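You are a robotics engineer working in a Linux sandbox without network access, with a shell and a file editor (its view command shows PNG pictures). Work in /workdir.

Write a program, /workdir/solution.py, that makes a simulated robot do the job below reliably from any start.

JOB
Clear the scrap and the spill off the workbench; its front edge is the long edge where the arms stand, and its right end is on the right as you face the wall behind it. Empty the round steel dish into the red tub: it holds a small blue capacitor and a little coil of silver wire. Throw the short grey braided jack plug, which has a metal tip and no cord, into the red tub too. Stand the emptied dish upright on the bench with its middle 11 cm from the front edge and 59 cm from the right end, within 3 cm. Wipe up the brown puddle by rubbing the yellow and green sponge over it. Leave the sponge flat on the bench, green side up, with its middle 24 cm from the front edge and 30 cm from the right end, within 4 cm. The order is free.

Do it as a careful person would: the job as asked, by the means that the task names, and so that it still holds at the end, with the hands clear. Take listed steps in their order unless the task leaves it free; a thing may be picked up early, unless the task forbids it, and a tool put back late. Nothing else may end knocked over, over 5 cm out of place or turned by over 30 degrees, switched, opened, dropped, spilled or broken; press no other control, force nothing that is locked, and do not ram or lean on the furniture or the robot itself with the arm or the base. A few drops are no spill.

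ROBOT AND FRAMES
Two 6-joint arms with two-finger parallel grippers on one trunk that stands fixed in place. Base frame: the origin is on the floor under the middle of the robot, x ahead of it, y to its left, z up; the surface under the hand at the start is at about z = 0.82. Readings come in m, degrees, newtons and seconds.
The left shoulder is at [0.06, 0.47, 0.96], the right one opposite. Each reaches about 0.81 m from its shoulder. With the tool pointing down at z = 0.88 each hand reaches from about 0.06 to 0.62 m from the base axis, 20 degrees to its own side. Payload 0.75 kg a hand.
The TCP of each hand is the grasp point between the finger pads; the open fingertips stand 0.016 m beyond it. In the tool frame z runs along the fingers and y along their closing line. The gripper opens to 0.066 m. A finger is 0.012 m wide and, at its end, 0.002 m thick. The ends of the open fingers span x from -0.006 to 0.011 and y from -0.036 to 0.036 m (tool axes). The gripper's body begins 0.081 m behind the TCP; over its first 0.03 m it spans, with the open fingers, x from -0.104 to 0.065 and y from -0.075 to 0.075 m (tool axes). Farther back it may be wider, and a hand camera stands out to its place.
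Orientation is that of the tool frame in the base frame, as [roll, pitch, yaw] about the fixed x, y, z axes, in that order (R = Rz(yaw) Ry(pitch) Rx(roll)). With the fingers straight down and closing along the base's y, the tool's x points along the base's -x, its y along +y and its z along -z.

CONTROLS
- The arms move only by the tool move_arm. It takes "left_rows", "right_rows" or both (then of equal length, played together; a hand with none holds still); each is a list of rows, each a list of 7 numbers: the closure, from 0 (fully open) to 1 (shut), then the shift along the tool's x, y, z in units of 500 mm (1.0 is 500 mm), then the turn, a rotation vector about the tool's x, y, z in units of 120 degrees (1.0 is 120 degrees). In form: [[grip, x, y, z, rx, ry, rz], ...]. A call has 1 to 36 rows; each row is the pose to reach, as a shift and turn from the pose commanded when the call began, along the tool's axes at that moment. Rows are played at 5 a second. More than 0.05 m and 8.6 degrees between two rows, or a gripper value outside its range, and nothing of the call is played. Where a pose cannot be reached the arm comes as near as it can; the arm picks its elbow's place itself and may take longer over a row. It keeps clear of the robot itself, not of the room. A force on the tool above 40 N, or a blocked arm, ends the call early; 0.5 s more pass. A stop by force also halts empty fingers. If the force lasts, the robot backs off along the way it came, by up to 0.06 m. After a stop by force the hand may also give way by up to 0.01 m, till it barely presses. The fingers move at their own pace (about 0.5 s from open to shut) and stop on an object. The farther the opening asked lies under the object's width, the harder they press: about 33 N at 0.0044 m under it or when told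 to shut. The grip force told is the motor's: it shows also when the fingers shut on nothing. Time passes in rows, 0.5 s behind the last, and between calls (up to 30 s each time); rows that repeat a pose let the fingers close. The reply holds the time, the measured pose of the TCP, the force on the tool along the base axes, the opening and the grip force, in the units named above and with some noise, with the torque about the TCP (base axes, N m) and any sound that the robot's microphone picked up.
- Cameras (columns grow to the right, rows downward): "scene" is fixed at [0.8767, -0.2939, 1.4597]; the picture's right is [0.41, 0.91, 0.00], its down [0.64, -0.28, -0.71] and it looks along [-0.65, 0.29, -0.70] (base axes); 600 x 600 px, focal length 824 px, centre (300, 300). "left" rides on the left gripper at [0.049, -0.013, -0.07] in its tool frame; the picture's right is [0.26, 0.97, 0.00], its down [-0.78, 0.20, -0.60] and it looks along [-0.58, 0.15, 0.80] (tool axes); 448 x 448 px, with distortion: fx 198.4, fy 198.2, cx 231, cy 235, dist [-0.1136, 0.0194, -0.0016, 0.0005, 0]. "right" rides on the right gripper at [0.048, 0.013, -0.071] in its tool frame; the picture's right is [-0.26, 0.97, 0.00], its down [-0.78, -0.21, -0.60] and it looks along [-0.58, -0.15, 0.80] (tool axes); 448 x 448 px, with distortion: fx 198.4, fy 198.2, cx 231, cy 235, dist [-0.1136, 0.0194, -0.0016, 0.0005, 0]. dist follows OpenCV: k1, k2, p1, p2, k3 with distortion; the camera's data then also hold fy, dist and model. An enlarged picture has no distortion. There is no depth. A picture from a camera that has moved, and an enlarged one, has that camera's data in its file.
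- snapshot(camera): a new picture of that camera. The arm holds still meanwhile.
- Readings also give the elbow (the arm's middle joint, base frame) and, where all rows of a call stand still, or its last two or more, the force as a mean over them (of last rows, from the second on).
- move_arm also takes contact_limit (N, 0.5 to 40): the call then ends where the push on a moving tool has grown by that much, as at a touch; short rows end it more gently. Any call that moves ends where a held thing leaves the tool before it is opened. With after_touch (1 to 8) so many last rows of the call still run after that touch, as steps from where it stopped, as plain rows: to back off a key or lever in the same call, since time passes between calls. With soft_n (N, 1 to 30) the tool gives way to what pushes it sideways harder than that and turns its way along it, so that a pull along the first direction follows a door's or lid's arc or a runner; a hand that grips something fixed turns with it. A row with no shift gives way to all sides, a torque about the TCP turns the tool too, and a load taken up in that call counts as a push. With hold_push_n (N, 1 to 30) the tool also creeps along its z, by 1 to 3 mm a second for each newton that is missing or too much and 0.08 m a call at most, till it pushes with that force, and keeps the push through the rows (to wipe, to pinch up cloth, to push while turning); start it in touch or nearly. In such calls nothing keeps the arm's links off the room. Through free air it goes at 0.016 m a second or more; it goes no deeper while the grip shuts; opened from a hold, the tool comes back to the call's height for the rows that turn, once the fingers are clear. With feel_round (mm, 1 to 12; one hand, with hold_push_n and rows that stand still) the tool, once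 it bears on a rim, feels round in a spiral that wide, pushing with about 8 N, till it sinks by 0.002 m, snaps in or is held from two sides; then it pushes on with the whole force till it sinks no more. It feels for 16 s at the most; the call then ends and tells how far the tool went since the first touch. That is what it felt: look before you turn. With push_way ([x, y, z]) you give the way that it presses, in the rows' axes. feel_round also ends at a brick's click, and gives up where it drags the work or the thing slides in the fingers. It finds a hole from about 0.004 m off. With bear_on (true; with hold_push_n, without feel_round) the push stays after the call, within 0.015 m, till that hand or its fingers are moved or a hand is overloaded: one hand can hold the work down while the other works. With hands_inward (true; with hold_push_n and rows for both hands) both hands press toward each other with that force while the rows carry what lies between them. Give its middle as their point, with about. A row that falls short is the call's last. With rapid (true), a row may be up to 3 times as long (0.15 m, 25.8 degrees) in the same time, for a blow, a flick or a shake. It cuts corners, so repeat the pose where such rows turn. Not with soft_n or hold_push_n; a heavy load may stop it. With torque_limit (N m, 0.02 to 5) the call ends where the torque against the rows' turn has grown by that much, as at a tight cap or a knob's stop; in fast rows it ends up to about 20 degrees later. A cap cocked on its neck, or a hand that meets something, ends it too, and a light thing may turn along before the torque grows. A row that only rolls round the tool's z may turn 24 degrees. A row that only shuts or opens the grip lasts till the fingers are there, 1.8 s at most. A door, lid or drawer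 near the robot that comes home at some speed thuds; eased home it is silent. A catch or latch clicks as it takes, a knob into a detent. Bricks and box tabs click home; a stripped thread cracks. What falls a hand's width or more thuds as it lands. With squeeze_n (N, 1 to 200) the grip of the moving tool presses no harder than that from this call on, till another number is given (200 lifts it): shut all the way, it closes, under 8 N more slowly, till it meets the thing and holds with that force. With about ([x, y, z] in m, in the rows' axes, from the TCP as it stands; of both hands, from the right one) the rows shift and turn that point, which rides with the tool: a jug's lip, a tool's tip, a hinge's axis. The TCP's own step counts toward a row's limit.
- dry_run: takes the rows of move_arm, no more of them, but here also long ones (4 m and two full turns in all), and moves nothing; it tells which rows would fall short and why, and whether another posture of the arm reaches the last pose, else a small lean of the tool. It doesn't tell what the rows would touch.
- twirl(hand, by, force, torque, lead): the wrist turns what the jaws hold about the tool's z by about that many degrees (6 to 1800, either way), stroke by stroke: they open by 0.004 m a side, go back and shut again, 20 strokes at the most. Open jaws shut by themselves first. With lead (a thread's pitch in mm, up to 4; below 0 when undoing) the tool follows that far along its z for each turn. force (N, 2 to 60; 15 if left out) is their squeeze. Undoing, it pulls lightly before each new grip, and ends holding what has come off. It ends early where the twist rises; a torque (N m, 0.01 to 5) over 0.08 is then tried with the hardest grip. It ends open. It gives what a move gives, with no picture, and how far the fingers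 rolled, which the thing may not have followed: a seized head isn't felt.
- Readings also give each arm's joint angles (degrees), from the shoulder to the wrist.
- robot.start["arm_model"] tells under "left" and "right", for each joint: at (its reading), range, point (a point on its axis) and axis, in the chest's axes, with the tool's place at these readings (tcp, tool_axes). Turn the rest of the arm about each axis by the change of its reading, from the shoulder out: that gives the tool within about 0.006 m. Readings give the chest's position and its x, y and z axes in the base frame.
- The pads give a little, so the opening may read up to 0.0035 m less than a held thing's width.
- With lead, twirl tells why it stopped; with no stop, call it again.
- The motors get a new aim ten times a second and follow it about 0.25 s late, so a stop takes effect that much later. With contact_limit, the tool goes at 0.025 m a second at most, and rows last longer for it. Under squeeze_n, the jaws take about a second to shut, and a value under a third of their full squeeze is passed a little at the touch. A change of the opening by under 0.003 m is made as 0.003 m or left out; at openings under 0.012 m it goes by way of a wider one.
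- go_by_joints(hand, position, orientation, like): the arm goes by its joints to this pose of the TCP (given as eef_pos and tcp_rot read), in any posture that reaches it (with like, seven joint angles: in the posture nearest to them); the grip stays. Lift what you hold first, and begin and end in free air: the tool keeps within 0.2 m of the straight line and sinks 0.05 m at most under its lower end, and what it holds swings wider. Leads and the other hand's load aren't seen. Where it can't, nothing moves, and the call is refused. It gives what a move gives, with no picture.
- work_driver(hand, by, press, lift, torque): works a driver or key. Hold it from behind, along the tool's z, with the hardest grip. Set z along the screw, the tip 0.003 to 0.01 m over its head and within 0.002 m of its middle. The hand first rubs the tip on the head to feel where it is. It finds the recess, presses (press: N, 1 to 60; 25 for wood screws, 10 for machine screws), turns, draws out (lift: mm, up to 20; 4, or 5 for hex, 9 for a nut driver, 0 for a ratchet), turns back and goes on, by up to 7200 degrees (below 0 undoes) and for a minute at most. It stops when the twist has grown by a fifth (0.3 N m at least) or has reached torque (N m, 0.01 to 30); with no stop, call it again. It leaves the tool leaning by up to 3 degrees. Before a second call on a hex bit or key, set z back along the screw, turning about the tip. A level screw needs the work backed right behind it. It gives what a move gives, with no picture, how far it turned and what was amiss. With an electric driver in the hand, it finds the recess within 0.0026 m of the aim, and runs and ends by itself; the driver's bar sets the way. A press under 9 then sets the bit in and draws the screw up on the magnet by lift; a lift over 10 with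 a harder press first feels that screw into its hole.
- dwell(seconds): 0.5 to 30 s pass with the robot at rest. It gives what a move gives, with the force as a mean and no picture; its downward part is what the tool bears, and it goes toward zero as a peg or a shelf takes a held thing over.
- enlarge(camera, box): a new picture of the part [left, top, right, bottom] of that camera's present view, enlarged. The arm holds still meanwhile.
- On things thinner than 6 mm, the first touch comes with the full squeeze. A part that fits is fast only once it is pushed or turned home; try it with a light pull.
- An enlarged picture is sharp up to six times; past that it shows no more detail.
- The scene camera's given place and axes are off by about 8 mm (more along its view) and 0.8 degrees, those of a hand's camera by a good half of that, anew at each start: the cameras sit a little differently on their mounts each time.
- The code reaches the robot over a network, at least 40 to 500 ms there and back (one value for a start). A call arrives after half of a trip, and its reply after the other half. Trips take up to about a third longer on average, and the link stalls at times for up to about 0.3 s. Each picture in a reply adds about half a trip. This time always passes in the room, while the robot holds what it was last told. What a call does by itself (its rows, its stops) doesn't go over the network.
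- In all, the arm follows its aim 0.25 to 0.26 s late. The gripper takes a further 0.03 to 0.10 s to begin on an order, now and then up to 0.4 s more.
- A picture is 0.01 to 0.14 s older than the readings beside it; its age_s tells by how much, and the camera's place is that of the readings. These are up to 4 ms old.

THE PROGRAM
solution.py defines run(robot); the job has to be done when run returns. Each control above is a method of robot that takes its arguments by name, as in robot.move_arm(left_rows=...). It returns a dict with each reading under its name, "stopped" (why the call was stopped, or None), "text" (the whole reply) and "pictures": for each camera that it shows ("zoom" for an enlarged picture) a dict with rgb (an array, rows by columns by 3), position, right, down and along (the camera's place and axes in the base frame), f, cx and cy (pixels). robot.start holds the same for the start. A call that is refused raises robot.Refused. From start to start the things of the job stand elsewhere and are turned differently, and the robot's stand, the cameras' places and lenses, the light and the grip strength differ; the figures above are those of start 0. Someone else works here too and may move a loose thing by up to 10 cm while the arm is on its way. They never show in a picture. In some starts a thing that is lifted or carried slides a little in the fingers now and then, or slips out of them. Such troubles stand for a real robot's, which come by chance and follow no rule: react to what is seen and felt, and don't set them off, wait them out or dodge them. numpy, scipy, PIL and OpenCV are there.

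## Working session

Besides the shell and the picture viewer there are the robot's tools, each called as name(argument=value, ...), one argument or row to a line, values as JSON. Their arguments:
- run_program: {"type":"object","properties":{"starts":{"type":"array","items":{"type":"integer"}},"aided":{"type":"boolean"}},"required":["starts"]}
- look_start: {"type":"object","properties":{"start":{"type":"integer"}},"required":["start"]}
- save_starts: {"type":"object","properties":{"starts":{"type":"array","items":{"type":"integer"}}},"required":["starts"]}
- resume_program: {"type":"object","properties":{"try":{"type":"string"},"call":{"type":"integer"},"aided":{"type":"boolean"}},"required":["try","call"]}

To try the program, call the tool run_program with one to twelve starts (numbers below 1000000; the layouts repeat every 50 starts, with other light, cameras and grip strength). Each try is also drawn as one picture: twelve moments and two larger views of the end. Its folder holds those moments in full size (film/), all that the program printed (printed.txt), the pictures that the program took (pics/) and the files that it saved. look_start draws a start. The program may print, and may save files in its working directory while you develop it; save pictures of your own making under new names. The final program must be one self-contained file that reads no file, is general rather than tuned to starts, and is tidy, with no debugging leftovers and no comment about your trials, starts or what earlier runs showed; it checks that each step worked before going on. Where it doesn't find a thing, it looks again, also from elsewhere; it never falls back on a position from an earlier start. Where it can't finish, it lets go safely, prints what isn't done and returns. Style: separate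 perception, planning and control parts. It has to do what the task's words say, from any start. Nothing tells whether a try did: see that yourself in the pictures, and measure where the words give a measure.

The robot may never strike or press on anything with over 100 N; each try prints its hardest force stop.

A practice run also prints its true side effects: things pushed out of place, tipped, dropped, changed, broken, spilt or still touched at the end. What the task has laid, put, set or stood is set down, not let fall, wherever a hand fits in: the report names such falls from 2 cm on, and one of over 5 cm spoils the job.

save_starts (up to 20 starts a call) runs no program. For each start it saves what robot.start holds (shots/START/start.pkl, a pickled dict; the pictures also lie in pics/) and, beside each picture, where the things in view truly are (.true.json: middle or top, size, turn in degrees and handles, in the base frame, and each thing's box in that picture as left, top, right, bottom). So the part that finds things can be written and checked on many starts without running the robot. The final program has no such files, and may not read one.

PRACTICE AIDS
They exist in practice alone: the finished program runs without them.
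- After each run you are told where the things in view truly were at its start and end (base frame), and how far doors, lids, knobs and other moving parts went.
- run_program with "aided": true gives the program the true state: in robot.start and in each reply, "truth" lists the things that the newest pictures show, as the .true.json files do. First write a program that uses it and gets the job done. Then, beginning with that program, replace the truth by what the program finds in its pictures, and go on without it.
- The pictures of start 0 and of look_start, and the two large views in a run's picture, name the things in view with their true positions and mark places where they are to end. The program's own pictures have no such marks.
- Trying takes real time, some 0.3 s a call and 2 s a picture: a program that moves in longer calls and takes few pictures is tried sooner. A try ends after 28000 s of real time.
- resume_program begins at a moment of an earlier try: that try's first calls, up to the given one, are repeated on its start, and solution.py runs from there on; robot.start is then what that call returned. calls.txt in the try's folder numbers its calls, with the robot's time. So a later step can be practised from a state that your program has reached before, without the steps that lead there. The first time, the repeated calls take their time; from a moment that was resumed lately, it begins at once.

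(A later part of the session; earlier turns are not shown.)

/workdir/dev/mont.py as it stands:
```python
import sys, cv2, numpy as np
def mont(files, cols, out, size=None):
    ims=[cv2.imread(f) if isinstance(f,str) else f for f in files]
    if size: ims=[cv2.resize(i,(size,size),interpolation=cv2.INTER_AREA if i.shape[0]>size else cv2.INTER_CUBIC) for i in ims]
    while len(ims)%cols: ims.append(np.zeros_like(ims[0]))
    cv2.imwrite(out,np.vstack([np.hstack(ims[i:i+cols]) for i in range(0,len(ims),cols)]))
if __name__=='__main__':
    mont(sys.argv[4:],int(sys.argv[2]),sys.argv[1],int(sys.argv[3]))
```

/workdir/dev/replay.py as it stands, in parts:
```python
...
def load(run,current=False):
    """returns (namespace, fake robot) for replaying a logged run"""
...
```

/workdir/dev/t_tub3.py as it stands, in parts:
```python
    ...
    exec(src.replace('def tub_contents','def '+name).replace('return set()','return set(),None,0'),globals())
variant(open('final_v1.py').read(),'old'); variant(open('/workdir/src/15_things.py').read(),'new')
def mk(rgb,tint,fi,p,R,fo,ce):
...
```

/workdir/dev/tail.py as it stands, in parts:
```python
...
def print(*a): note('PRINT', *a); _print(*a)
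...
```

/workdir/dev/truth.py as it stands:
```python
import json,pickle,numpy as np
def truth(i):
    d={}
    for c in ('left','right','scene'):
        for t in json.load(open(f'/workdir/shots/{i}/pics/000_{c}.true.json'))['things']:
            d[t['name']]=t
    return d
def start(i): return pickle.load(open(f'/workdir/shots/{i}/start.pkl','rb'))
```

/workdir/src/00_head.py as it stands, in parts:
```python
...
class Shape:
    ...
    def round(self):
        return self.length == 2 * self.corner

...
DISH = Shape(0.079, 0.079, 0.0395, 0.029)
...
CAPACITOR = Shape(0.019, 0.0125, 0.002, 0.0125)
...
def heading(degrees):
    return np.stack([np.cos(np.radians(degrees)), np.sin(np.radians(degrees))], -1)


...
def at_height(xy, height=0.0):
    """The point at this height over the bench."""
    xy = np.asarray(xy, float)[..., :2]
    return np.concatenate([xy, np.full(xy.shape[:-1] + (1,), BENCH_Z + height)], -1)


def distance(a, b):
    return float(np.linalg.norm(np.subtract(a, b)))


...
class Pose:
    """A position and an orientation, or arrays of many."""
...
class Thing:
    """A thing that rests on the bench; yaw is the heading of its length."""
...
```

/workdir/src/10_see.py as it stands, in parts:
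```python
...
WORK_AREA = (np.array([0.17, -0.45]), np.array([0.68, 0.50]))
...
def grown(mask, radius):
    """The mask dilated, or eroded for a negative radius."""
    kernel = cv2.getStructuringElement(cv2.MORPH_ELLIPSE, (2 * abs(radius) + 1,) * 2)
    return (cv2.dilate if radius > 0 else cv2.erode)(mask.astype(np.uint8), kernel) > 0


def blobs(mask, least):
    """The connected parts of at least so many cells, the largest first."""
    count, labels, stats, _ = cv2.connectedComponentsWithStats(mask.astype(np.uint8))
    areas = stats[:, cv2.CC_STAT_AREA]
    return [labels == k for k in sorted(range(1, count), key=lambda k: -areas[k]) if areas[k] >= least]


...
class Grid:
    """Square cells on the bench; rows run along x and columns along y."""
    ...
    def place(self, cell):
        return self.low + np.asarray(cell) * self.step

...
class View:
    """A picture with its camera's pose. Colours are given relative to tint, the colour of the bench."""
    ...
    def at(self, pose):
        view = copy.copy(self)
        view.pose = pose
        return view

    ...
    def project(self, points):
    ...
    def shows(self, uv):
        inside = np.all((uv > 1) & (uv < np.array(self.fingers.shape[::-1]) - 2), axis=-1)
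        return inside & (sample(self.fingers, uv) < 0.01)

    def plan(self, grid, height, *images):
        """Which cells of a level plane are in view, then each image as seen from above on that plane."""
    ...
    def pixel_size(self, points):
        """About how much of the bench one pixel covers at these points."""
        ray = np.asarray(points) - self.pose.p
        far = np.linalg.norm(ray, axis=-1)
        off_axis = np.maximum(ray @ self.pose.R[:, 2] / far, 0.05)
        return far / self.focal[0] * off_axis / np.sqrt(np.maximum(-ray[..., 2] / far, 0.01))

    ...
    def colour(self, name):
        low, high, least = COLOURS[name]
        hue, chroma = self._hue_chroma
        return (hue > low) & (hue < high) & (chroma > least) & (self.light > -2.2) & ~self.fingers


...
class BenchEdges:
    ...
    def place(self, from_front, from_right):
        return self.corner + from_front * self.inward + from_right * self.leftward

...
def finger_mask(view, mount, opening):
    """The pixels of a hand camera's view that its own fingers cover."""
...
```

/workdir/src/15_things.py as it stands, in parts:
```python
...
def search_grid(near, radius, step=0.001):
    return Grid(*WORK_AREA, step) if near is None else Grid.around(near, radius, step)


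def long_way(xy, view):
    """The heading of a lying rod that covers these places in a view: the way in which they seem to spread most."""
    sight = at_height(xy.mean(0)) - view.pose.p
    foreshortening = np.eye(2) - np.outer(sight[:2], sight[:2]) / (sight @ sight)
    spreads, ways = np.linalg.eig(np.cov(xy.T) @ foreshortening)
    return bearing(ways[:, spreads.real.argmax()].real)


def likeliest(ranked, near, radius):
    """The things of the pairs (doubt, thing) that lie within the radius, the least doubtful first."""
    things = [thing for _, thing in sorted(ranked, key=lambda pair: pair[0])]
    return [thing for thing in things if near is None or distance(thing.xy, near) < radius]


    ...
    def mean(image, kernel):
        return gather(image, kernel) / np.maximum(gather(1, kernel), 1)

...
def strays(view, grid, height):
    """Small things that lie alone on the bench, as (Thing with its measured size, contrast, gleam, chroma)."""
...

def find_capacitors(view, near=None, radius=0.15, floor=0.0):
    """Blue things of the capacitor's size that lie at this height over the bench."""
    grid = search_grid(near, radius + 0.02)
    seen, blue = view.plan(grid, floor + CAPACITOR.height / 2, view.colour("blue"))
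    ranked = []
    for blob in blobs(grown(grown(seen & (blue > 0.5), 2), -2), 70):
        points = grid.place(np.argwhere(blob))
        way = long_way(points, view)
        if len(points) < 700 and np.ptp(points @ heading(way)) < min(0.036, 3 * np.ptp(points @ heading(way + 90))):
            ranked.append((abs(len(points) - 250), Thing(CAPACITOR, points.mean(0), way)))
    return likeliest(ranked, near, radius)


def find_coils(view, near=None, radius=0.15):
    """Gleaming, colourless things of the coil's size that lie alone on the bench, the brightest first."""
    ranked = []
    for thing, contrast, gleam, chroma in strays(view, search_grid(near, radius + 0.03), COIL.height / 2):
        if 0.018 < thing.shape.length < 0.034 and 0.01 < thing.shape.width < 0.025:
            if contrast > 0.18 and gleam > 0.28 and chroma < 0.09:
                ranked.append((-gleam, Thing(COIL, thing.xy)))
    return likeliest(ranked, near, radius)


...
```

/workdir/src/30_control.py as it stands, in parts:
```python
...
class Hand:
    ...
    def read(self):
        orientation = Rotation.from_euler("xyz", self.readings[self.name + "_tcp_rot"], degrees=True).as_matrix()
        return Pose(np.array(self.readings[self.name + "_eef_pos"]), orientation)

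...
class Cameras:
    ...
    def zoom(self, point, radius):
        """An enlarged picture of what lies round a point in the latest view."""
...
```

```bash
cd /workdir; cat src/40_job.py
```

```text
# ---------------------------------------------------------------- the job: getting about and finding things

SURVEY_PLACES = {"right": [(0.33, -0.16, 1.06), (0.36, -0.33, 1.10), (0.31, -0.44, 1.11)],
                 "left": [(0.35, 0.065, 1.035), (0.38, 0.30, 1.04)]}
SEARCH_PLACES = [np.array(place) for place in product((0.30, 0.46), (-0.2, 0.02, 0.24))]
SEARCH_RADIUS = 0.14
FINDERS = {"tub": find_tubs, "dish": find_dishes, "sponge": find_sponges,
           "plug": find_plugs, "capacitor": find_capacitors, "coil": find_coils}
SCRAP = ("plug", "capacitor", "coil")
SCRAP_DEPTH = 0.35  # what lies farther from the front edge is not taken for scrap
WORK_DEPTH = 0.39  # the same for the tub, the dish and the sponge


class Workcell:
    """The robot at the bench: what it knows of the things, how it finds them and how it gets about."""

    def __init__(self, robot):
        readings = dict(robot.start)
        self.hands = {name: Hand(robot, readings, name) for name in HANDS}
        self.arms = {name: hand.arm for name, hand in self.hands.items()}
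        self.cameras = Cameras(robot)
        self.parked = {name: plan_park(arm, self.cameras.scene_pose.p) for name, arm in self.arms.items()}
        self.survey_shots = []
        self.edges = None
        self.things = {}  # those that rest on the bench, as last seen
        self.lifted = set()  # the names of those that a hand has taken at some time
        self.clutter = []  # the small things that lie about as they did before the work began

    def room(self, *without):
        return Room(keep_out(self.edges)).plus(*(thing for name, thing in self.things.items() if name not in without))

    def travel(self, hand, goal):
        load = hand.load.points if hand.load else None
        _, path = route(hand.arm, self.room(), hand.pose, goal, hand.aimed_opening, load)
        hand.follow(path, 0.012 if hand.load else 0.02)

    def park(self, but=None):
        """Takes the empty hands out of the way and out of the scene camera's view of the bench."""
        for hand in self.hands.values():
            if hand is not but and not hand.load and distance(hand.pose.p, self.parked[hand.name].p) > 0.05:
                if hand.pose.p[2] < CRUISE_Z:
                    hand.follow([hand.pose.raised(CRUISE_Z - hand.pose.p[2])], 0.008)
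                hand.aimed_opening = FULL_OPENING
                self.travel(hand, self.parked[hand.name])

    def survey(self):
        """Calibrates the cameras against each other and finds the bench's edges. Each call adds new views."""
        cameras, shots = self.cameras, self.survey_shots
        aside = len(shots) * np.array([0.003, -0.003, 0.001])
        self.hands["right"].follow([self.hands["right"].pose.raised(max(SAFE_Z - self.hands["right"].pose.p[2], 0))])
        for name, places in SURVEY_PLACES.items():
            hand = self.hands[name]
            for place in places:
                hand.follow([Pose(place + aside, FINGERS_DOWN)], 0.025)
                shots.append((hand, *cameras.glance(hand)))
            hand.follow([self.parked[name]], 0.025)
            views = [view for owner, view, _ in shots if owner is hand]
            mounts = [calibrate_mount(view, hand.given_mount, hand.opening) for view in views]
            mounts = [mount for mount in mounts if mount is not None] or [hand.given_mount]
            hand.arm.camera = min(mounts, key=lambda mount: sum(distance(mount.p, other.p) for other in mounts))
        scene = cameras.scene()
        cameras.map = BenchMap(scene)
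        ties = [(view.at(read @ hand.arm.camera), read.p, cameras.locate(hand, view, read, [(70, 0)]))
                for hand, view, read in shots]
        cameras.scene_pose = adjust_scene_camera(scene, [tie for tie in ties if tie[2] is not None])
        scene = scene.at(cameras.scene_pose)
        cameras.map = BenchMap(scene)
        located = [(hand, cameras.locate(hand, view, read, [(50, 0)])) for hand, view, read in shots]
        located = [(hand, view) for hand, view in located if view is not None]
        if len({hand.name for hand, _ in located}) < len(HANDS):
            raise Failed("a hand's pictures don't match the scene camera's")
        for _, view in located:
            cameras.map.add(view)
        self.edges = find_edges([scene, *(view for _, view in located)])
        if self.edges is None:
            raise Failed("the bench's edges don't show")
        self.clutter = find_capacitors(scene) + [found[0] for found in strays(scene, Grid(*WORK_AREA), 0.003)]

    def remove(self, name):
        """Notes that a thing leaves the bench, and returns it."""
        thing = self.things.pop(name)
        self.lifted.add(name)
        self.clutter = [other for other in self.clutter if distance(other.xy, thing.xy) > 0.012]
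        return thing

    def bare(self, view):
        """The same view without what the large things cover."""
        return view.hidden_by(*(thing.hull for name, thing in self.things.items() if name not in SCRAP))

    def lies_free(self, name, thing):
        """Whether scrap lies by itself on the front of the bench. Of what lay there at first, only the plug counts."""
        from_front, from_right = self.edges.measure(thing.xy)
        is_new = all(distance(thing.xy, old.xy) > 0.012 for old in self.clutter)
        return (0 < from_front < SCRAP_DEPTH and from_right > 0 and self.room(name).gap(thing.pose.p[None]) > 0.003
                and (is_new or (name == "plug" and name not in self.lifted)))

    def find_scrap(self, view, name, near):
        """The likely pieces of scrap in a view. What is seen from afar counts only if it holds up when enlarged."""
        found = FINDERS[name](self.bare(view), near, SEARCH_RADIUS)
        for thing in sorted(found, key=lambda thing: near is not None and distance(thing.xy, near) > 0.015):
            if self.lies_free(name, thing) and distance(view.pose.p, thing.pose.p) < 0.3:
                yield thing
            elif self.lies_free(name, thing):
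                yield from FINDERS[name](self.bare(self.cameras.zoom(thing.pose.p, 0.06)), thing.xy, 0.015)

    def spot(self, view, name, anywhere=False):
        """Notes a thing's place if the view shows it about where it was last, or anywhere; says whether it does."""
        known = self.things.get(name)
        near = known.xy if known and not anywhere else None
        for thing in self.find_scrap(view, name, near) if name in SCRAP else FINDERS[name](view, near, SEARCH_RADIUS):
            if self.edges.measure(thing.xy)[0] < WORK_DEPTH:
                self.things[name] = thing.turned_like(known or thing)
                return True
        return False

    def look_down_on(self, xy, height):
        """The view of a hand's camera from straight over a place."""
        cost, name, pose = plan_view(self.arms, self.room(), xy, height)
        if cost >= FEASIBLE:
            raise Failed("no hand gets there to look")
        hand = self.hands[name]
        self.park(but=hand)
        hand.aimed_opening = FULL_OPENING
        self.travel(hand, pose)
        self.cameras.look(hand)
        hand.follow([pose], 0.008)
        return self.cameras.look(hand)

    def views(self, near=None):
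        """Ever more thorough looks at the bench, beginning round a place if one is given."""
        places = SEARCH_PLACES
        if near is not None:
            places = [near, *(place for place in places if distance(place, near) < 0.22)]
        with suppress(Failed):
            self.park()
        yield self.cameras.scene()
        for place in places:
            yield self.cameras.zoom(at_height(place), 0.16)
        for place in places:
            with suppress(Failed):
                yield self.look_down_on(place, 0.26)

    def search(self, name):
        """Looks for a thing from wherever it takes, and says whether it is found."""
        if name in self.things and any(self.spot(view, name) for view in self.views(self.things[name].xy)):
            return True
        return any(self.spot(view, name, anywhere=True) for view in self.views())

    def seek(self, name):
        if not self.search(name):
            raise Failed(f"the {name} is nowhere to be seen")
        return self.things[name]

    def unmoved(self, hand, name):
        """Looks at a thing from the hand, or else from the scene camera; says whether it is still where it was."""
        cameras, before, load, views = self.cameras, self.things[name], hand.load, []
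        for look in (lambda: cameras.look(hand), cameras.scene, lambda: cameras.zoom(at_height(before.xy), 0.16)):
            views.append(look().hidden_by(hand.pose @ load.points) if load else look())
            if self.spot(views[-1], name):
                after = self.things[name]
                return distance(before.xy, after.xy) < 0.01 and abs(after.yaw - before.yaw) < 15
        if name == "tub" and any(shows_corner(view, before) for view in views):
            return True
        raise Failed(f"the {name} is out of sight")


# ---------------------------------------------------------------- the job: the steps

class Job:
    """Looks at what is left to do and does the first such thing, until nothing is left."""
    TRIES = 6
    TRIES_IN_A_ROW = 3  # then the other steps get their turn, which may clear the way

    def __init__(self, robot):
        self.cell = Workcell(robot)
        self.cameras = self.cell.cameras
        self.in_tub = set()
        self.pours = 0
        self.puddle = None  # the places that it covered at first
        self.stains = None  # the places that are to be wiped
        self.rubbed = False
        self.needed = {self.cell.survey: "the whole job, since the bench could not be surveyed"}  # with what is amiss

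    def goal(self, name):
        return self.cell.edges.place(*GOALS[name])

    # ------------------------------------------------------------ taking and leaving things

    def take(self, name, grasp, opening):
        """Goes on to a thing, closes the fingers to this opening and lifts it."""
        cell, hand = self.cell, self.cell.hands[grasp.hand]
        if grasp.cost >= FEASIBLE:
            raise Failed(f"there is no way to take the {name}")
        cell.park(but=hand)
        hand.aimed_opening = grasp.opening
        cell.travel(hand, cell.things[name].pose @ grasp.stages[0])
        for stage in grasp.stages[1:3]:
            if not cell.unmoved(hand, name):
                raise Failed(f"the {name} has been moved")
            hand.go(cell.things[name].pose @ stage)
        thing = cell.things[name]
        if grasp.stages[3:]:
            hand.go(*(thing.pose @ stage for stage in grasp.stages[3:]), step=0.002, swing=2)
        self.cameras.look(hand)
        hand.set_opening(opening)
        if not hand.holds:
            raise Failed(f"the fingers missed the {name}")
        hand.load = Load(name, cell.remove(name), grasp.grip, USUAL_SAG if name == "dish" else np.zeros(6))
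        hand.go(hand.pose.raised(0.024), tolerance=0.005)
        return hand

    def measure_grip(self, hand):
        """Learns the hand's true pose and how the dish lies in it."""
        view, load = self.cameras.look(hand), hand.load
        if load.name == "dish":
            load.sag = find_sag(view, self.cameras.tool_in_latest(), load.first_grip, load.sag)

    def lower(self, hand, thing, opening):
        """Sets the load down so that it rests as thing does, and opens the fingers."""
        self.cell.travel(hand, (thing.pose @ hand.load.grip).raised(0.018))
        self.measure_grip(hand)
        with suppress(Stopped):
            hand.go((thing.pose @ hand.load.grip).raised(-0.001), step=0.003)
        if (hand.pose @ hand.load.points)[:, 2].min() > BENCH_Z + 0.012:
            raise Failed(f"the {hand.load.name} doesn't come down to the bench")
        self.cell.things[hand.load.name], hand.load = thing, None
        hand.set_opening(opening)

    def put_down(self, hand, xy, leeway):
        """Leaves the load on a clear place within leeway of xy and takes the hand off it."""
        load, room = hand.load, self.cell.room()
        self.measure_grip(hand)
        thing = Thing(load.origin.shape, clear_place(room, load.origin.shape, xy, leeway))
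        if load.name == "sponge":
            cost, thing, shift = plan_sponge_rest(hand.arm, room, thing.xy, load.grip)
            opening = FULL_OPENING
        else:
            cost, thing = plan_stand(hand.arm, room, thing, load.grip)
            shift, opening = np.zeros(3), hand.opening + 0.018
        if cost >= FEASIBLE:
            raise Failed(f"there is no way to put the {load.name} down there")
        self.lower(hand, thing, opening)
        hand.follow([hand.pose.shifted(shift), hand.pose.shifted(shift).raised(0.05)], 0.004)

    def put_away(self, hand):
        """Leaves the dish or the sponge at its goal, and scrap where both hands reach it."""
        if hand.load.name in GOALS:
            self.put_down(hand, self.goal(hand.load.name), 0.012)
        else:
            self.put_down(hand, np.array([self.cell.edges.place(0.09, 0)[0], 0.0]), 0.06)

    def put_back(self, hand):
        self.put_down(hand, hand.load.origin.xy, 0.05)

    def let_go(self, hand):
        """Lowers the load where it is until it bears on something, and opens the fingers."""
        with suppress(Stopped):
            hand.follow([hand.pose.raised(BENCH_Z - (hand.pose @ hand.load.points)[:, 2].min())], 0.003)
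        hand.set_opening(FULL_OPENING)

    def bring_to_tub(self, hand, plan):
        """Plans the tool's poses for the tub as it then stands, carries the load to the first, and returns them."""
        cell, start = self.cell, hand.pose
        for _ in range(3):
            cost, poses = plan(hand.arm, cell.room("tub"), cell.things["tub"], hand.load)
            if cost >= FEASIBLE:
                raise Failed(f"there is no way to bring the {hand.load.name} to the tub")
            cell.travel(hand, poses[0])
            try:
                unmoved = cell.unmoved(hand, "tub")
            except Failed:  # the hand and its load hide it
                cell.travel(hand, start)
                unmoved = cell.unmoved(hand, "tub")
            if unmoved:
                self.measure_grip(hand)
                cost, adjusted = plan(hand.arm, cell.room("tub"), cell.things["tub"], hand.load)
                poses = adjusted if cost < FEASIBLE else poses
                cell.travel(hand, poses[0])
                return poses
        raise Failed("the tub keeps moving")

    def inspect_tub(self, *expected):
        """Notes which of the expected things lie in the tub; looks from a second place if one doesn't show."""
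        cell = self.cell
        for height, aside in ((0.2, 0.0), (0.24, 0.025)):
            if not self.in_tub >= set(expected):
                cell.spot(cell.look_down_on(cell.things["tub"].xy + (0, aside), height), "tub")
                tub = cell.things["tub"]
                self.in_tub |= tub_contents(self.cameras.zoom(at_height(tub.xy), 0.07), tub) & set(expected)

    def recover(self):
        """After a failed step: puts down what is still held, notes where a lost thing went, and opens the fingers."""
        for hand in self.cell.hands.values():
            for way in (self.put_away, self.put_back, self.let_go):
                with suppress(*TROUBLES):
                    if hand.load and hand.holds:
                        hand.follow([hand.pose.raised(0.015)], 0.005)
                        way(hand)
            if hand.load:
                below = (hand.pose @ hand.load.points).mean(0)[:2]
                self.cell.things[hand.load.name], hand.load = replace(hand.load.origin, xy=below), None
            if hand.aimed_opening < FULL_OPENING:
                hand.set_opening(min(hand.opening + 0.02, FULL_OPENING))

    # ------------------------------------------------------------ the steps

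    def throw(self, name):
        cell = self.cell
        tub, thing = cell.seek("tub"), cell.seek(name)
        hand = self.take(name, plan_pinch(cell.arms, cell.room(name, "tub"), thing, tub), 0.0)
        over, inside = self.bring_to_tub(hand, lambda arm, room, tub, load: plan_drop(arm, room, tub, load.points))
        hand.follow([inside], 0.006)
        hand.load = None
        hand.set_opening(max(DROP_OPENING, hand.opening + 0.01))
        hand.follow([over], 0.006)
        self.inspect_tub(name)

    def throw_plug(self):
        if "plug" in self.cell.lifted:
            self.inspect_tub("plug")
        if "plug" not in self.in_tub:
            self.throw("plug")

    def gather(self, name):
        """Deals with a thing from the dish that isn't in the tub: it lies on the bench, or else still in the dish."""
        self.inspect_tub(name)
        if name in self.in_tub:
            return
        if self.cell.search(name):
            self.throw(name)
        elif self.pours < 2:
            self.empty_dish()
        else:
            raise Failed(f"the {name} is nowhere to be seen")

    def gather_capacitor(self):
        self.gather("capacitor")

    def gather_coil(self):
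        self.gather("coil")

    def plan_dish(self, pour):
        cell = self.cell
        dish = cell.seek("dish")
        inside = find_capacitors(self.cameras.zoom(at_height(dish.xy, 0.015), 0.06), dish.xy, DISH.corner, 0.004)
        room, tub = (cell.room("dish", "tub"), cell.things["tub"]) if pour else (cell.room("dish"), None)
        return plan_dish_grasp(cell.arms, room, dish, next(iter(inside), None), self.goal("dish"), tub)

    def empty_dish(self):
        """Pours the dish out over the tub. If that is awkward from where it stands, it goes to its goal first."""
        self.cell.seek("tub")
        grasp = self.plan_dish(pour=True)
        if grasp.cost > EASY and distance(self.cell.things["dish"].xy, self.goal("dish")) > 0.03:
            self.stand_dish()
            grasp = self.plan_dish(pour=True)
        hand = self.take("dish", grasp, 0.0)
        self.measure_grip(hand)
        poses = self.bring_to_tub(hand, lambda arm, room, tub, load: plan_pour(arm, room, tub, load.grip))
        for part in (poses[:7], poses[7:10], poses[10:]):
            hand.follow(part, 0.008, 3)
            self.cameras.look(hand)
        self.pours += 1
        for part in (poses[8:], poses[:8]):
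            hand.follow([pose.raised(0.012) for pose in reversed(part)], 0.012, 5)
            self.cameras.look(hand)
        self.put_away(hand)
        self.inspect_tub("capacitor", "coil")

    def stand_dish(self):
        self.put_away(self.take("dish", self.plan_dish(pour=False), 0.0))

    def take_sponge(self, *errands):
        cell = self.cell
        sponge = cell.seek("sponge")
        return self.take("sponge", plan_straddle(cell.arms, cell.room("sponge"), sponge, errands), SPONGE_GRIP)

    def wipe(self):
        cell = self.cell
        if self.stains is None:
            raise Failed("the puddle is nowhere to be seen")
        round_stains = self.stains[np.argmax(self.stains @ heading(np.arange(0, 360, 90)).T, axis=0)]
        hand = self.take_sponge(0.2 * self.stains.mean(0) + 0.8 * round_stains, self.goal("sponge")[None])
        cost, strokes = plan_wipe(hand.arm, cell.room(), self.stains, hand.load.grip)
        if cost >= FEASIBLE:
            raise Failed("there is no way to rub the sponge over the puddle")
        cell.travel(hand, strokes[0].raised(0.015))
        self.cameras.look(hand)
        hand.follow([pose.raised(-0.004) for pose in strokes + strokes[::-1]], 0.015)
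        self.rubbed = True
        hand.follow([strokes[0].raised(0.018)], 0.006)
        self.put_away(hand)

    def lay_sponge(self):
        self.put_away(self.take_sponge(self.goal("sponge")[None]))

    # ------------------------------------------------------------ the checks

    def check_puddle(self):
        """Says whether the puddle is gone, and notes what is to be wiped: the rests if they are small, or else all."""
        cell = self.cell
        if self.puddle is None:
            patches = (patch for view in cell.views() for patch in find_puddles(cell.bare(view)))
            self.puddle = next((p for p in patches if cell.room().gap(at_height(p.mean(0))[None]) > 0), None)
        if self.puddle is None:
            return False
        middle = self.puddle.mean(0)

        def look_closely():
            return find_stains(cell.bare(self.cameras.zoom(at_height(middle), 0.11)), middle)

        stains, in_sight = look_closely()
        if in_sight < 0.92:
            with suppress(Failed):
                cell.look_down_on(middle, 0.22)
                stains = np.r_[stains, look_closely()[0]]
                cell.park()
        self.stains = stains if self.rubbed and len(stains) < 1500 else np.r_[self.puddle, stains]
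        return len(self.stains) < 70

    def review(self):
        """Looks at the bench and notes the steps that are still needed."""
        cell = self.cell
        with suppress(Failed):
            cell.park()
        scene = self.cameras.scene()
        seen = {name for name in ("tub", "dish", "sponge") if cell.spot(scene, name)}
        wiped = self.check_puddle()

        def placed(name, tolerance):
            with suppress(Failed):
                thing = cell.things[name] if name in seen else cell.seek(name)
                return distance(thing.xy, self.goal(name)) < tolerance

        emptied = self.pours > 0 or self.in_tub >= {"capacitor", "coil"}
        astray = {"capacitor", "coil"} - self.in_tub if emptied else set()
        checks = [("plug" in self.in_tub, self.throw_plug, "the jack plug is not seen in the tub"),
                  (emptied, self.empty_dish, "the dish is not emptied"),
                  ("capacitor" not in astray, self.gather_capacitor, "the capacitor is not seen in the tub"),
                  ("coil" not in astray, self.gather_coil, "the coil is not seen in the tub"),
                  (placed("dish", 0.018), self.stand_dish, "the dish doesn't stand at its place"),
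                  (wiped, self.wipe, "the puddle is not wiped up"),
                  (placed("sponge", 0.024), self.lay_sponge, "the sponge doesn't lie green side up at its place")]
        self.needed = {step: amiss for done, step, amiss in checks if not done}

    def attempt(self, step):
        try:
            step()
            return True
        except TROUBLES as trouble:
            print(f"{step.__name__}: {trouble}")
            self.recover()
            return False

    def run(self):
        tries = Counter()
        surveyed = any(self.attempt(self.cell.survey) for _ in range(3))
        while surveyed and any(self.attempt(self.review) for _ in range(3)):
            step = min(self.needed, key=lambda step: tries[step] // self.TRIES_IN_A_ROW, default=None)
            if step is None or tries[step] >= self.TRIES:
                break
            tries[step] += 1
            self.attempt(step)
        print(f"Not done: {'; '.join(self.needed.values())}." if self.needed else "Done.")


def run(robot):
    Job(robot).run()
```

```bash
cd /workdir; cat dev/lib.py; cat dev/t_scene.py | head -70; cat dev/rec.py; cat dev/exp_spill.py; ls runs; ls shots/0 shots/0/pics
```

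```text
import glob,sys,pickle,time,json
sys.path.insert(0,'/workdir/dev')
from mont import mont
from truth import truth,start
for _f in sorted(glob.glob('/workdir/src/*.py')): exec(compile(open(_f).read(),_f,'exec'))
def readpose(r,h): return Pose(np.array(r[h+'_eef_pos']),Rotation.from_euler('xyz',r[h+'_tcp_rot'],degrees=True).as_matrix())
def tyaw(t):
    if 'yaw' in t: return t['yaw']
    c=np.array(t['corners']); e=c[1]-c[0]; e2=c[2]-c[1]
    return bearing(e2 if np.linalg.norm(e2)>np.linalg.norm(e) else e)
def mkview(d):
    v=View.__new__(View); v.__dict__.update({k:x for k,x in d.items() if k not in 'pR'}); v.pose=Pose(d['p'],d['R']); return v
from lib import *
for i in range(30):
    s=start(i); T=truth(i); v=View(s['pictures']['scene']); t0=time.time()
    out=[]
    pl=find_plugs(v)
    for n,th,m in (('red battery recycling tub',find_tub(v),90),('sponge',find_sponge(v),180),('steel dish',find_dish(v),0),('braided jack plug',pl[0] if pl else None,180)):
        if th is None: out.append('%-18s'%'NONE'); continue
        e=(th.xy-T[n]['centre'][:2])*1000
        out.append('%5.1f %5.1f %5.1f '%(*e,((th.yaw-tyaw(T[n])+m/2)%m-m/2) if m else 0))
    p=find_puddle(v)
    print('%2d'%i,'|'.join(out),len(pl),None if p is None else (np.round(p.mean(0)-T['steel dish']['centre'][:2],3),len(p)*4),'%.1fs'%(time.time()-t0))


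# ================================================================ dev recorder
import pickle, traceback
LOG = []
class _Rec:
    def __init__(s, robot): s._r = robot; s.start = robot.start; s.Refused = robot.Refused; s.n = 0; s.truth = {}; s.t = 0; s._note(robot.start); LOG.append(('start', 0, {}, robot.start))
    def _note(s, r):
        for t in r.get('truth') or []: s.truth[t['name']] = t
        s.t = r.get('time_s', s.t)
    def __getattr__(s, name):
        def call(**kw):
            r = getattr(s._r, name)(**kw); s.n += 1; s._note(r)
            LOG.append((name, s.n, kw, {k: v for k, v in r.items() if k != 'text'}))
            if r.get('stopped'): note('STOP', r['stopped'])
            if 'sound' in r['text'] or 'heard' in r['text']: note('SOUND', [l for l in r['text'].split('\n') if 'sound' in l or 'heard' in l])
            return r
        return call
REC = None
NOTES = []
def fmt(x):
    if isinstance(x, Thing): return 'Thing(%.4f %.4f %.1f)' % (*x.xy, x.yaw)
    if isinstance(x, Pose): return 'Pose(%s yaw %.1f tilt %.1f)' % (np.round(x.p, 4), bearing(x.R[:, 1]) - 90, np.degrees(np.arccos(np.clip(-x.R[2, 2], -1, 1))))
    if isinstance(x, np.ndarray): return np.array2string(x, precision=4, suppress_small=True)
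    if isinstance(x, float): return '%.4g' % x
    if isinstance(x, (list, tuple)) and len(x) < 6: return '[' + ', '.join(map(fmt, x)) + ']'
    return str(x)
def note(*a): NOTES.append('%3d %5.1f ' % (REC.n, REC.t) + ' '.join(map(fmt, a)))
def recorded(body):
    def run(robot):
        global REC
        REC = _Rec(robot)
        try: body(REC)
        except BaseException: note(traceback.format_exc()); print(traceback.format_exc()[-150:])
        pickle.dump(LOG, open('log.pkl', 'wb')); open('notes.txt', 'w').write('\n'.join(NOTES) + '\n')
    return run
_look = Cameras.look
def look(self, hand):
    v = _look(self, hand)
    LOG.append(('view', REC.n, dict(hand=hand.name, p=v.pose.p, R=v.pose.R, tint=v.tint, mp=hand.arm.camera.p, mR=hand.arm.camera.R, opening=hand.opening), {}))
    note('  look', hand.name, len(v.ties[0]) if hasattr(v, 'ties') else 'NOT LOCATED', hand.pose, np.round(hand.arm.offset * 1000, 1), np.round(turn_between(np.eye(3), hand.arm.twist), 1))
    return v
Cameras.look = look
_scene = Cameras.scene
def scene(self):
    v = _scene(self); LOG.append(('view', REC.n, dict(hand='scene', p=v.pose.p, R=v.pose.R, tint=v.tint), {})); return v
Cameras.scene = scene
_follow = Hand.follow
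def follow(self, path, *a, **k):
    _follow(self, path, *a, **k)
    note('    moved', self.name, path[-1], 'err', np.round((self.pose.p - path[-1].p) * 1000, 1), np.round(turn_between(path[-1].R, self.pose.R), 1), 'F', self.readings[self.name + '_force'], 'w', self.opening)
Hand.follow = follow
_pp = plan_pour
_ed = Job.empty_dish
FAKE = []
def empty_dish(self):
    FAKE[:] = [self.cell.things['dish'].xy + (-0.01, -0.02)] if not self.pours else []
    if self.pours: raise KeyboardInterrupt
    return _ed(self)
Job.empty_dish = empty_dish
def plan_pour(arm, room, tub, grip):
    return _pp(arm, room.plus(tub), replace(tub, xy=FAKE[0]), grip) if FAKE else _pp(arm, room, tub, grip)
003_start4
004_start0
005_start1
005_start3
005_start4
006_start0
006_start1
007_start1
007_start4
008_start1
008_start4
009_start4
010_start1
010_start4
011_start0
011_start1
012_start2
012_start3
012_start4
012_start5
012_start6
012_start7
012_start8
012_start9
013_start14
013_start2
013_start5
013_start6
013_start8
013_start9
014_start1
014_start13
014_start22
014_start7
015_start0
015_start10
015_start11
015_start12
015_start15
015_start16
015_start17
015_start18
015_start19
015_start20
015_start3
015_start4
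016_start1
016_start13
016_start21
016_start22
016_start23
016_start24
016_start25
016_start26
016_start27
016_start28
016_start29
016_start7
017_start52
017_start55
017_start56
017_start58
017_start59
017_start61
017_start62
017_start64
017_start65
017_start66
017_start74
017_start75
018_start55
018_start64
018_start70
019_start51
019_start57
019_start63
019_start72
023_start103
023_start105
023_start107
023_start110
023_start118
023_start152
023_start155
023_start166
023_start170
023_start173
023_start175
023_start70
024_start100
024_start106
024_start112
024_start115
024_start120
024_start128
024_start152
024_start164
024_start169
024_start170
024_start172
024_start173
031_start203
031_start205
031_start215
031_start218
031_start270
031_start274
031_start278
031_start313
031_start319
031_start326
031_start351
031_start377
032_start203
032_start313
032_start402
032_start406
032_start409
032_start414
032_start418
032_start421
032_start425
032_start427
032_start429
032_start458
033_start30
033_start31
033_start32
033_start33
033_start34
033_start35
033_start36
033_start37
033_start38
033_start39
034_start40
034_start41
034_start42
034_start43
034_start44
034_start45
034_start46
034_start47
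034_start48
034_start49
036_start42
036_start505
036_start515
036_start522
036_start528
036_start532
036_start536
036_start540
036_start542
036_start547
037_start159
037_start170
037_start172
037_start209
037_start372
037_start547
037_start549
037_start597
shots/0:
pics
start.pkl

shots/0/pics:
000_left.json
000_left.png
000_left.true.json
000_right.json
000_right.png
000_right.true.json
000_scene.json
000_scene.png
000_scene.true.json
```

```bash
cd /workdir; cat dev/replay.py | head -60; cat dev/coil_data.py | head -50; ls runs/016_start1 runs/014_start1
```

```text
import pickle,sys,glob,os
def load(run,current=False):
    """returns (namespace, fake robot) for replaying a logged run"""
    d=sorted(glob.glob('/workdir/runs/%s*'%run))[0]; L=pickle.load(open(d+'/log.pkl','rb'))
    src=''.join(open(f).read() for f in sorted(glob.glob('/workdir/src/*.py'))) if current else open(d+'/solution.py').read().split('# ================================================================ dev recorder')[0]
    import types; m=types.ModuleType('sol'); sys.modules['sol']=m; exec(compile(src,'sol','exec'),m.__dict__)
    class End(BaseException): pass
    class Fake:
        class Refused(Exception): pass
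        start=L[0][3]; n=0; calls=[e for e in L[1:] if e[0]!='view']
        def __getattr__(s,name):
            def call(**kw):
                if s.n>=len(s.calls) or s.calls[s.n][0]!=name: raise End(s.n)
                s.n+=1; return dict(s.calls[s.n-1][3],text='')
            return call
    Fake.End=End
    return m,Fake()
from lib import *
D=[]
for run in sorted(glob.glob('/workdir/runs/014_*')):
    L=pickle.load(open(run+'/log.pkl','rb')); pic={n:(name,kw,r) for name,n,kw,r in L if r.get('pictures')}
    vs={n:kw for name,n,kw,r in L if name=='view'}; last=None; coil=None; cap=None
    for n in sorted(pic):
        name,kw,r=pic[n]
        for t in r.get('truth') or []:
            if t['name']=='tinned wire coil': coil=t
        if n in vs:
            last=vs[n]; v=View(r['pictures'][last['hand']],last['tint']).at(Pose(last['p'],last['R']))
        elif name=='enlarge' and last: v=View(r['pictures']['zoom'],last['tint']).at(Pose(last['p'],last['R']))
        else: continue
        if last['hand']!='scene': v.fingers=finger_mask(v,Pose(last['mp'],last['mR']),last['opening'])
        if coil and coil['centre'][2]<0.829 and n>85 and v.shows(v.project(np.array([coil['centre']])))[0] and v.pixel_size(np.array(coil['centre']))<0.0022:
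            D.append((run[-7:],n,last['hand']+('' if n in vs else ' zoom'),dict(rgb=v.rgb,p=v.pose.p,R=v.pose.R,focal=v.focal,centre=v.centre,distortion=v.distortion,fingers=v.fingers,tint=v.tint),coil))
pickle.dump(D,open('coil.pkl','wb')); print(len(D))
runs/014_start1:
calls.txt
film
film.png
log.pkl
notes.txt
pics
printed.txt
solution.py

runs/016_start1:
calls.txt
film
film.png
log.pkl
notes.txt
pics
printed.txt
solution.py
```

```bash
cd /workdir/dev; cat > t_cap.py <<'EOF'
from lib import *
def old(view, near, radius, floor=0.0):
    grid = search_grid(near, radius + 0.02)
    seen, blue = view.plan(grid, floor + CAPACITOR.height / 2, view.colour("blue"))
    out=[]
    for blob in blobs(grown(grown(seen & (blue > 0.5), 2), -2), 70):
        points = grid.place(np.argwhere(blob)); way = long_way(points, view)
        if len(points)<700 and distance(points.mean(0),near)<radius: out.append((len(points),np.ptp(points @ heading(way)),np.ptp(points @ heading(way+90))))
    return out
R=[]
for run in sorted(glob.glob('/workdir/runs/01[46]_*')+glob.glob('/workdir/runs/03[27]_*')):
    try: L=pickle.load(open(run+'/log.pkl','rb'))
    except Exception as e: continue
    pic={n:(name,kw,r) for name,n,kw,r in L if r.get('pictures')}
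    vs={n:kw for name,n,kw,r in L if name=='view'}; last=None
    for n in sorted(pic):
        name,kw,r=pic[n]
        cap=[t for t in r.get('truth') or [] if 'capacitor' in t['name']]
        if n in vs:
            last=vs[n]; v=View(r['pictures'][last['hand']],last['tint']).at(Pose(last['p'],last['R']))
        elif name=='enlarge' and last: v=View(r['pictures']['zoom'],last['tint']).at(Pose(last['p'],last['R']))
        else: continue
        if not cap or n<12: continue
        c=np.array(cap[0]['centre'])
        if c[2]>0.835: continue
        tub=[t for t in r.get('truth') or [] if 'tub' in t['name']]
        if tub and distance(tub[0]['centre'][:2],c[:2])<0.05: continue
        if last['hand']!='scene': v.fingers=finger_mask(v,Pose(last['mp'],last['mR']),last['opening'])
        if not v.shows(v.project(c[None]))[0]: continue
        for a,l,w in old(v,c[:2],0.02):
            ok=l<min(0.036,3*w); R.append((run[-12:],n,last['hand'],name,a,round(l*1000),round(w*1000),ok,round(v.pixel_size(c)*1000,2)))
print(len(R),sum(r[7] for r in R))
for r in R:
    if not r[7]: print(r)
A=np.array([r[4:7] for r in R],float); print(np.percentile(A,[1,10,50,90,99],axis=0))
EOF
timeout 560 python -B t_cap.py
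```

```text
631 591
('/014_start22', 87, 'right', 'snapshot', 384, 42, 13, np.False_, np.float64(3.08))
('/014_start22', 99, 'right', 'snapshot', 433, 38, 17, np.False_, np.float64(2.83))
('/014_start22', 114, 'right', 'snapshot', 454, 38, 18, np.False_, np.float64(2.83))
('/014_start22', 117, 'right', 'snapshot', 436, 37, 17, np.False_, np.float64(3.0))
('/014_start22', 134, 'right', 'enlarge', 301, 37, 13, np.False_, np.float64(0.51))
('s/016_start1', 57, 'left', 'snapshot', 666, 42, 27, np.False_, np.float64(0.72))
('/016_start13', 53, 'left', 'snapshot', 588, 37, 26, np.False_, np.float64(0.76))
('/016_start21', 57, 'left', 'snapshot', 634, 39, 28, np.False_, np.float64(0.73))
('/016_start24', 58, 'left', 'snapshot', 568, 39, 25, np.False_, np.float64(0.73))
('/016_start26', 34, 'left', 'snapshot', 456, 38, 16, np.False_, np.float64(1.11))
('/016_start26', 35, 'left', 'snapshot', 457, 39, 16, np.False_, np.float64(1.11))
('/016_start26', 59, 'left', 'snapshot', 623, 36, 31, np.False_, np.float64(0.76))
('/016_start28', 57, 'right', 'snapshot', 598, 38, 28, np.False_, np.float64(0.75))
('/016_start29', 53, 'left', 'snapshot', 547, 42, 21, np.False_, np.float64(0.66))
('/016_start29', 57, 'left', 'snapshot', 664, 49, 24, np.False_, np.float64(0.67))
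('s/016_start7', 33, 'left', 'snapshot', 456, 36, 16, np.False_, np.float64(1.14))
('s/016_start7', 56, 'left', 'snapshot', 654, 39, 27, np.False_, np.float64(0.74))
('032_start313', 55, 'left', 'snapshot', 598, 50, 35, np.False_, np.float64(0.7))
('032_start402', 60, 'left', 'snapshot', 619, 38, 30, np.False_, np.float64(0.7))
('032_start409', 33, 'left', 'snapshot', 472, 37, 19, np.False_, np.float64(1.21))
('032_start409', 34, 'left', 'snapshot', 480, 38, 18, np.False_, np.float64(1.21))
('032_start414', 53, 'scene', 'enlarge', 373, 37, 11, np.False_, np.float64(0.23))
('032_start414', 55, 'scene', 'enlarge', 376, 38, 11, np.False_, np.float64(0.23))
('032_start414', 58, 'right', 'snapshot', 511, 36, 25, np.False_, np.float64(0.79))
('032_start418', 54, 'scene', 'enlarge', 438, 42, 17, np.False_, np.float64(0.24))
('032_start418', 61, 'left', 'snapshot', 663, 44, 24, np.False_, np.float64(0.7))
('032_start421', 58, 'left', 'snapshot', 588, 39, 27, np.False_, np.float64(0.72))
('032_start429', 32, 'left', 'snapshot', 465, 36, 16, np.False_, np.float64(1.3))
('032_start458', 58, 'left', 'snapshot', 615, 38, 27, np.False_, np.float64(0.73))
('037_start159', 36, 'left', 'snapshot', 489, 37, 19, np.False_, np.float64(1.13))
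('037_start159', 39, 'left', 'snapshot', 488, 37, 18, np.False_, np.float64(1.13))
('037_start159', 40, 'left', 'snapshot', 505, 37, 19, np.False_, np.float64(1.13))
('037_start172', 53, 'right', 'snapshot', 521, 38, 30, np.False_, np.float64(1.16))
('037_start209', 38, 'left', 'snapshot', 465, 37, 17, np.False_, np.float64(1.15))
('037_start209', 41, 'left', 'snapshot', 471, 38, 17, np.False_, np.float64(1.14))
('037_start209', 42, 'left', 'snapshot', 470, 38, 18, np.False_, np.float64(1.14))
('037_start547', 38, 'left', 'snapshot', 432, 37, 15, np.False_, np.float64(1.11))
('037_start597', 36, 'left', 'snapshot', 439, 36, 15, np.False_, np.float64(1.1))
('037_start597', 39, 'left', 'snapshot', 439, 37, 15, np.False_, np.float64(1.09))
('037_start597', 40, 'left', 'snapshot', 438, 37, 15, np.False_, np.float64(1.09))
[[193.9  20.3  11. ]
 [264.   22.   13. ]
 [317.   25.   15. ]
 [469.   35.   23. ]
 [618.4  41.1  32. ]]
```

```bash
cd /workdir; python - <<'EOF'
import re
p='src/15_things.py'; s=open(p).read()
old=s[s.index('def find_capacitors'):s.index('def find_coils')]
new='''def find_capacitors(view, near=None, radius=0.15, floor=0.0, any_shape=False):
    """Blue things of the capacitor's size and, unless any will do, its shape, that lie at this height over the bench."""
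    grid = search_grid(near, radius + 0.02)
    seen, blue = view.plan(grid, floor + CAPACITOR.height / 2, view.colour("blue"))
    ranked = []
    for blob in blobs(grown(grown(seen & (blue > 0.5), 2), -2), 70):
        points = grid.place(np.argwhere(blob))
        way = long_way(points, view)
        length, width = np.ptp(points @ heading(way)), np.ptp(points @ heading(way + 90))
        if len(points) < 700 and (any_shape or length < min(0.036, 3 * width)):
            ranked.append((abs(len(points) - 250), Thing(CAPACITOR, points.mean(0), way)))
    return likeliest(ranked, near, radius)


'''
new=new.replace('''"""Blue things of the capacitor's size and, unless any will do, its shape, that lie at this height over the bench."""''','''"""Blue things of the capacitor's size and shape, or of any shape, that lie at this height over the bench."""''')
open(p,'w').write(s.replace(old,new))
p='src/40_job.py'; s=open(p).read()
s=s.replace('''        self.clutter = find_capacitors(scene) + [found[0] for found in strays(scene, Grid(*WORK_AREA), 0.003)]
''','''        self.clutter = [found[0] for found in strays(scene, Grid(*WORK_AREA), 0.003)]
        self.clutter += find_capacitors(scene, any_shape=True)
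''')
s=s.replace('''        inside = find_capacitors(self.cameras.zoom(at_height(dish.xy, 0.015), 0.06), dish.xy, DISH.corner, 0.004)
''','''        close = self.cameras.zoom(at_height(dish.xy, 0.015), 0.06)
        inside = find_capacitors(close, dish.xy, DISH.corner, floor=0.004, any_shape=True)  # the steel mirrors it
''')
open(p,'w').write(s)
EOF
grep -n "any_shape" src/*.py; grep -n -v "look\|moved" runs/037_start372/notes.txt | cut -c1-220 | tail -40; cat dev/shots.py
```

```text
src/15_things.py:214:def find_capacitors(view, near=None, radius=0.15, floor=0.0, any_shape=False):
src/15_things.py:223:        if len(points) < 700 and (any_shape or length < min(0.036, 3 * width)):
src/40_job.py:80:        self.clutter += find_capacitors(scene, any_shape=True)
src/40_job.py:349:        inside = find_capacitors(close, dish.xy, DISH.corner, floor=0.004, any_shape=True)  # the steel mirrors it
121:108 224.9 route 0.567 1.1
123:111 234.4 find tub [Thing(0.4264 -0.0352 88.6)] true [[0.423, -0.03, 0.847], 179, 0]
124:111 234.4 find dish [Thing(0.3051 0.0396 0.0), Thing(0.3075 0.0074 0.0)] true [[0.301, 0.046, 0.834], -28, 0]
125:111 234.4 find sponge [Thing(0.3569 -0.2472 0.5)] true [[0.353, -0.241, 0.836], None, None]
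126:112 234.4 find_stains 7125 1
127:112 234.4 #### STEP wipe
128:113 234.4 find sponge [Thing(0.3569 -0.2472 0.5)] true [[0.353, -0.241, 0.836], None, None]
129:113 234.4 plan_straddle right 0 Pose([0.    0.008 0.026] yaw 0.0 tilt 0.0)
130:113 234.4 route 0.384 1.1
133:115 241.4 find sponge [Thing(0.3562 -0.2470 0.8)] true [[0.353, -0.241, 0.836], None, None]
136:117 245.8 find sponge [Thing(0.3562 -0.2471 0.8)] true [[0.353, -0.241, 0.836], None, None]
140:121 255.4 STOP stopped in row 1 (right hand): the held thing left the tool; the commanded pose is now the measured one
141:122 257.0 grip right [0.042] 0.0415 6.8
144:124 259.9 plan_wipe 0 Pose([ 0.332 -0.144  0.846] yaw 45.0 tilt 0.0) 45
145:124 259.9 route 0.164 0.8658
151:134 298.6 plan_sponge_rest -0.592 Thing(0.4320 -0.2460 0.0) [-0.074 -0.     0.   ]
152:134 298.6 route 0.1635 0.864
156:139 310.2 grip right [0.066] 0.066 0
159:142 319.0 route 0.3843 1.1
161:144 323.5 find tub [Thing(0.4265 -0.0352 88.7)] true [[0.423, -0.03, 0.847], 179, 0]
162:144 323.5 find dish [Thing(0.3051 0.0396 0.0), Thing(0.3075 0.0074 0.0)] true [[0.301, 0.046, 0.834], -28, 0]
163:144 323.5 find sponge [Thing(0.3626 -0.2347 175.3)] true [[0.359, -0.228, 0.836], None, None]
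164:145 323.5 find_stains 0 1
165:145 323.5 #### STEP lay_sponge
166:146 323.5 find sponge [Thing(0.3626 -0.2348 175.3)] true [[0.359, -0.228, 0.836], None, None]
167:146 323.5 plan_straddle right 0 Pose([0.    0.008 0.026] yaw 0.0 tilt 0.0)
168:146 323.5 route 0.384 1.1
171:148 330.6 find sponge [Thing(0.3621 -0.2343 175.6)] true [[0.359, -0.228, 0.836], None, None]
174:150 334.6 find sponge [Thing(0.3620 -0.2343 175.5)] true [[0.359, -0.228, 0.836], None, None]
178:154 344.6 STOP stopped in row 2 (right hand): the held thing left the tool; the commanded pose is now the measured one
179:155 346.2 grip right [0.042] 0.0413 6.7
183:158 349.2 plan_sponge_rest -0.592 Thing(0.4320 -0.2460 0.0) [-0.074 -0.     0.   ]
184:158 349.2 route 0.176 0.8675
189:163 358.3 grip right [0.066] 0.066 0
192:166 367.1 route 0.384 1.1
194:168 371.6 find tub [Thing(0.4265 -0.0352 178.7)] true [[0.423, -0.03, 0.847], 179, 0]
195:168 371.6 find dish [Thing(0.3051 0.0396 0.0), Thing(0.3075 0.0074 0.0)] true [[0.301, 0.046, 0.834], -28, 0]
196:168 371.6 find sponge [Thing(0.4317 -0.2471 178.6)] true [[0.428, -0.24, 0.836], None, None]
197:169 371.6 find_stains 0 1
198:169 371.6 PRINT Done.
from lib import *
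def pics(run,a=0,b=9999,cams=None):
    L=pickle.load(open(sorted(glob.glob('/workdir/runs/%s*/log.pkl'%run))[0],'rb'))
    return [(n,c,p) for name,n,kw,r in L if a<=n<=b for c,p in (r.get('pictures') or {}).items() if cams is None or c in cams]
def show(P,cols=4,size=336,out='/workdir/dev/m1.png'):
    ims=[]
    for n,c,p in P:
        im=cv2.resize((255*(p['rgb'][...,::-1]/255.)**0.7).astype(np.uint8),(size,size),interpolation=cv2.INTER_AREA)
        cv2.putText(im,'%d %s'%(n,c),(4,14),0,0.5,(0,255,255),1); ims.append(im)
    mont(ims,cols,out)
if __name__=='__main__':
    P=pics(sys.argv[1],int(sys.argv[2]),int(sys.argv[3]),sys.argv[4].split(',') if len(sys.argv)>4 and sys.argv[4]!='-' else None)
    show(P,*(int(x) for x in sys.argv[5:]))
```

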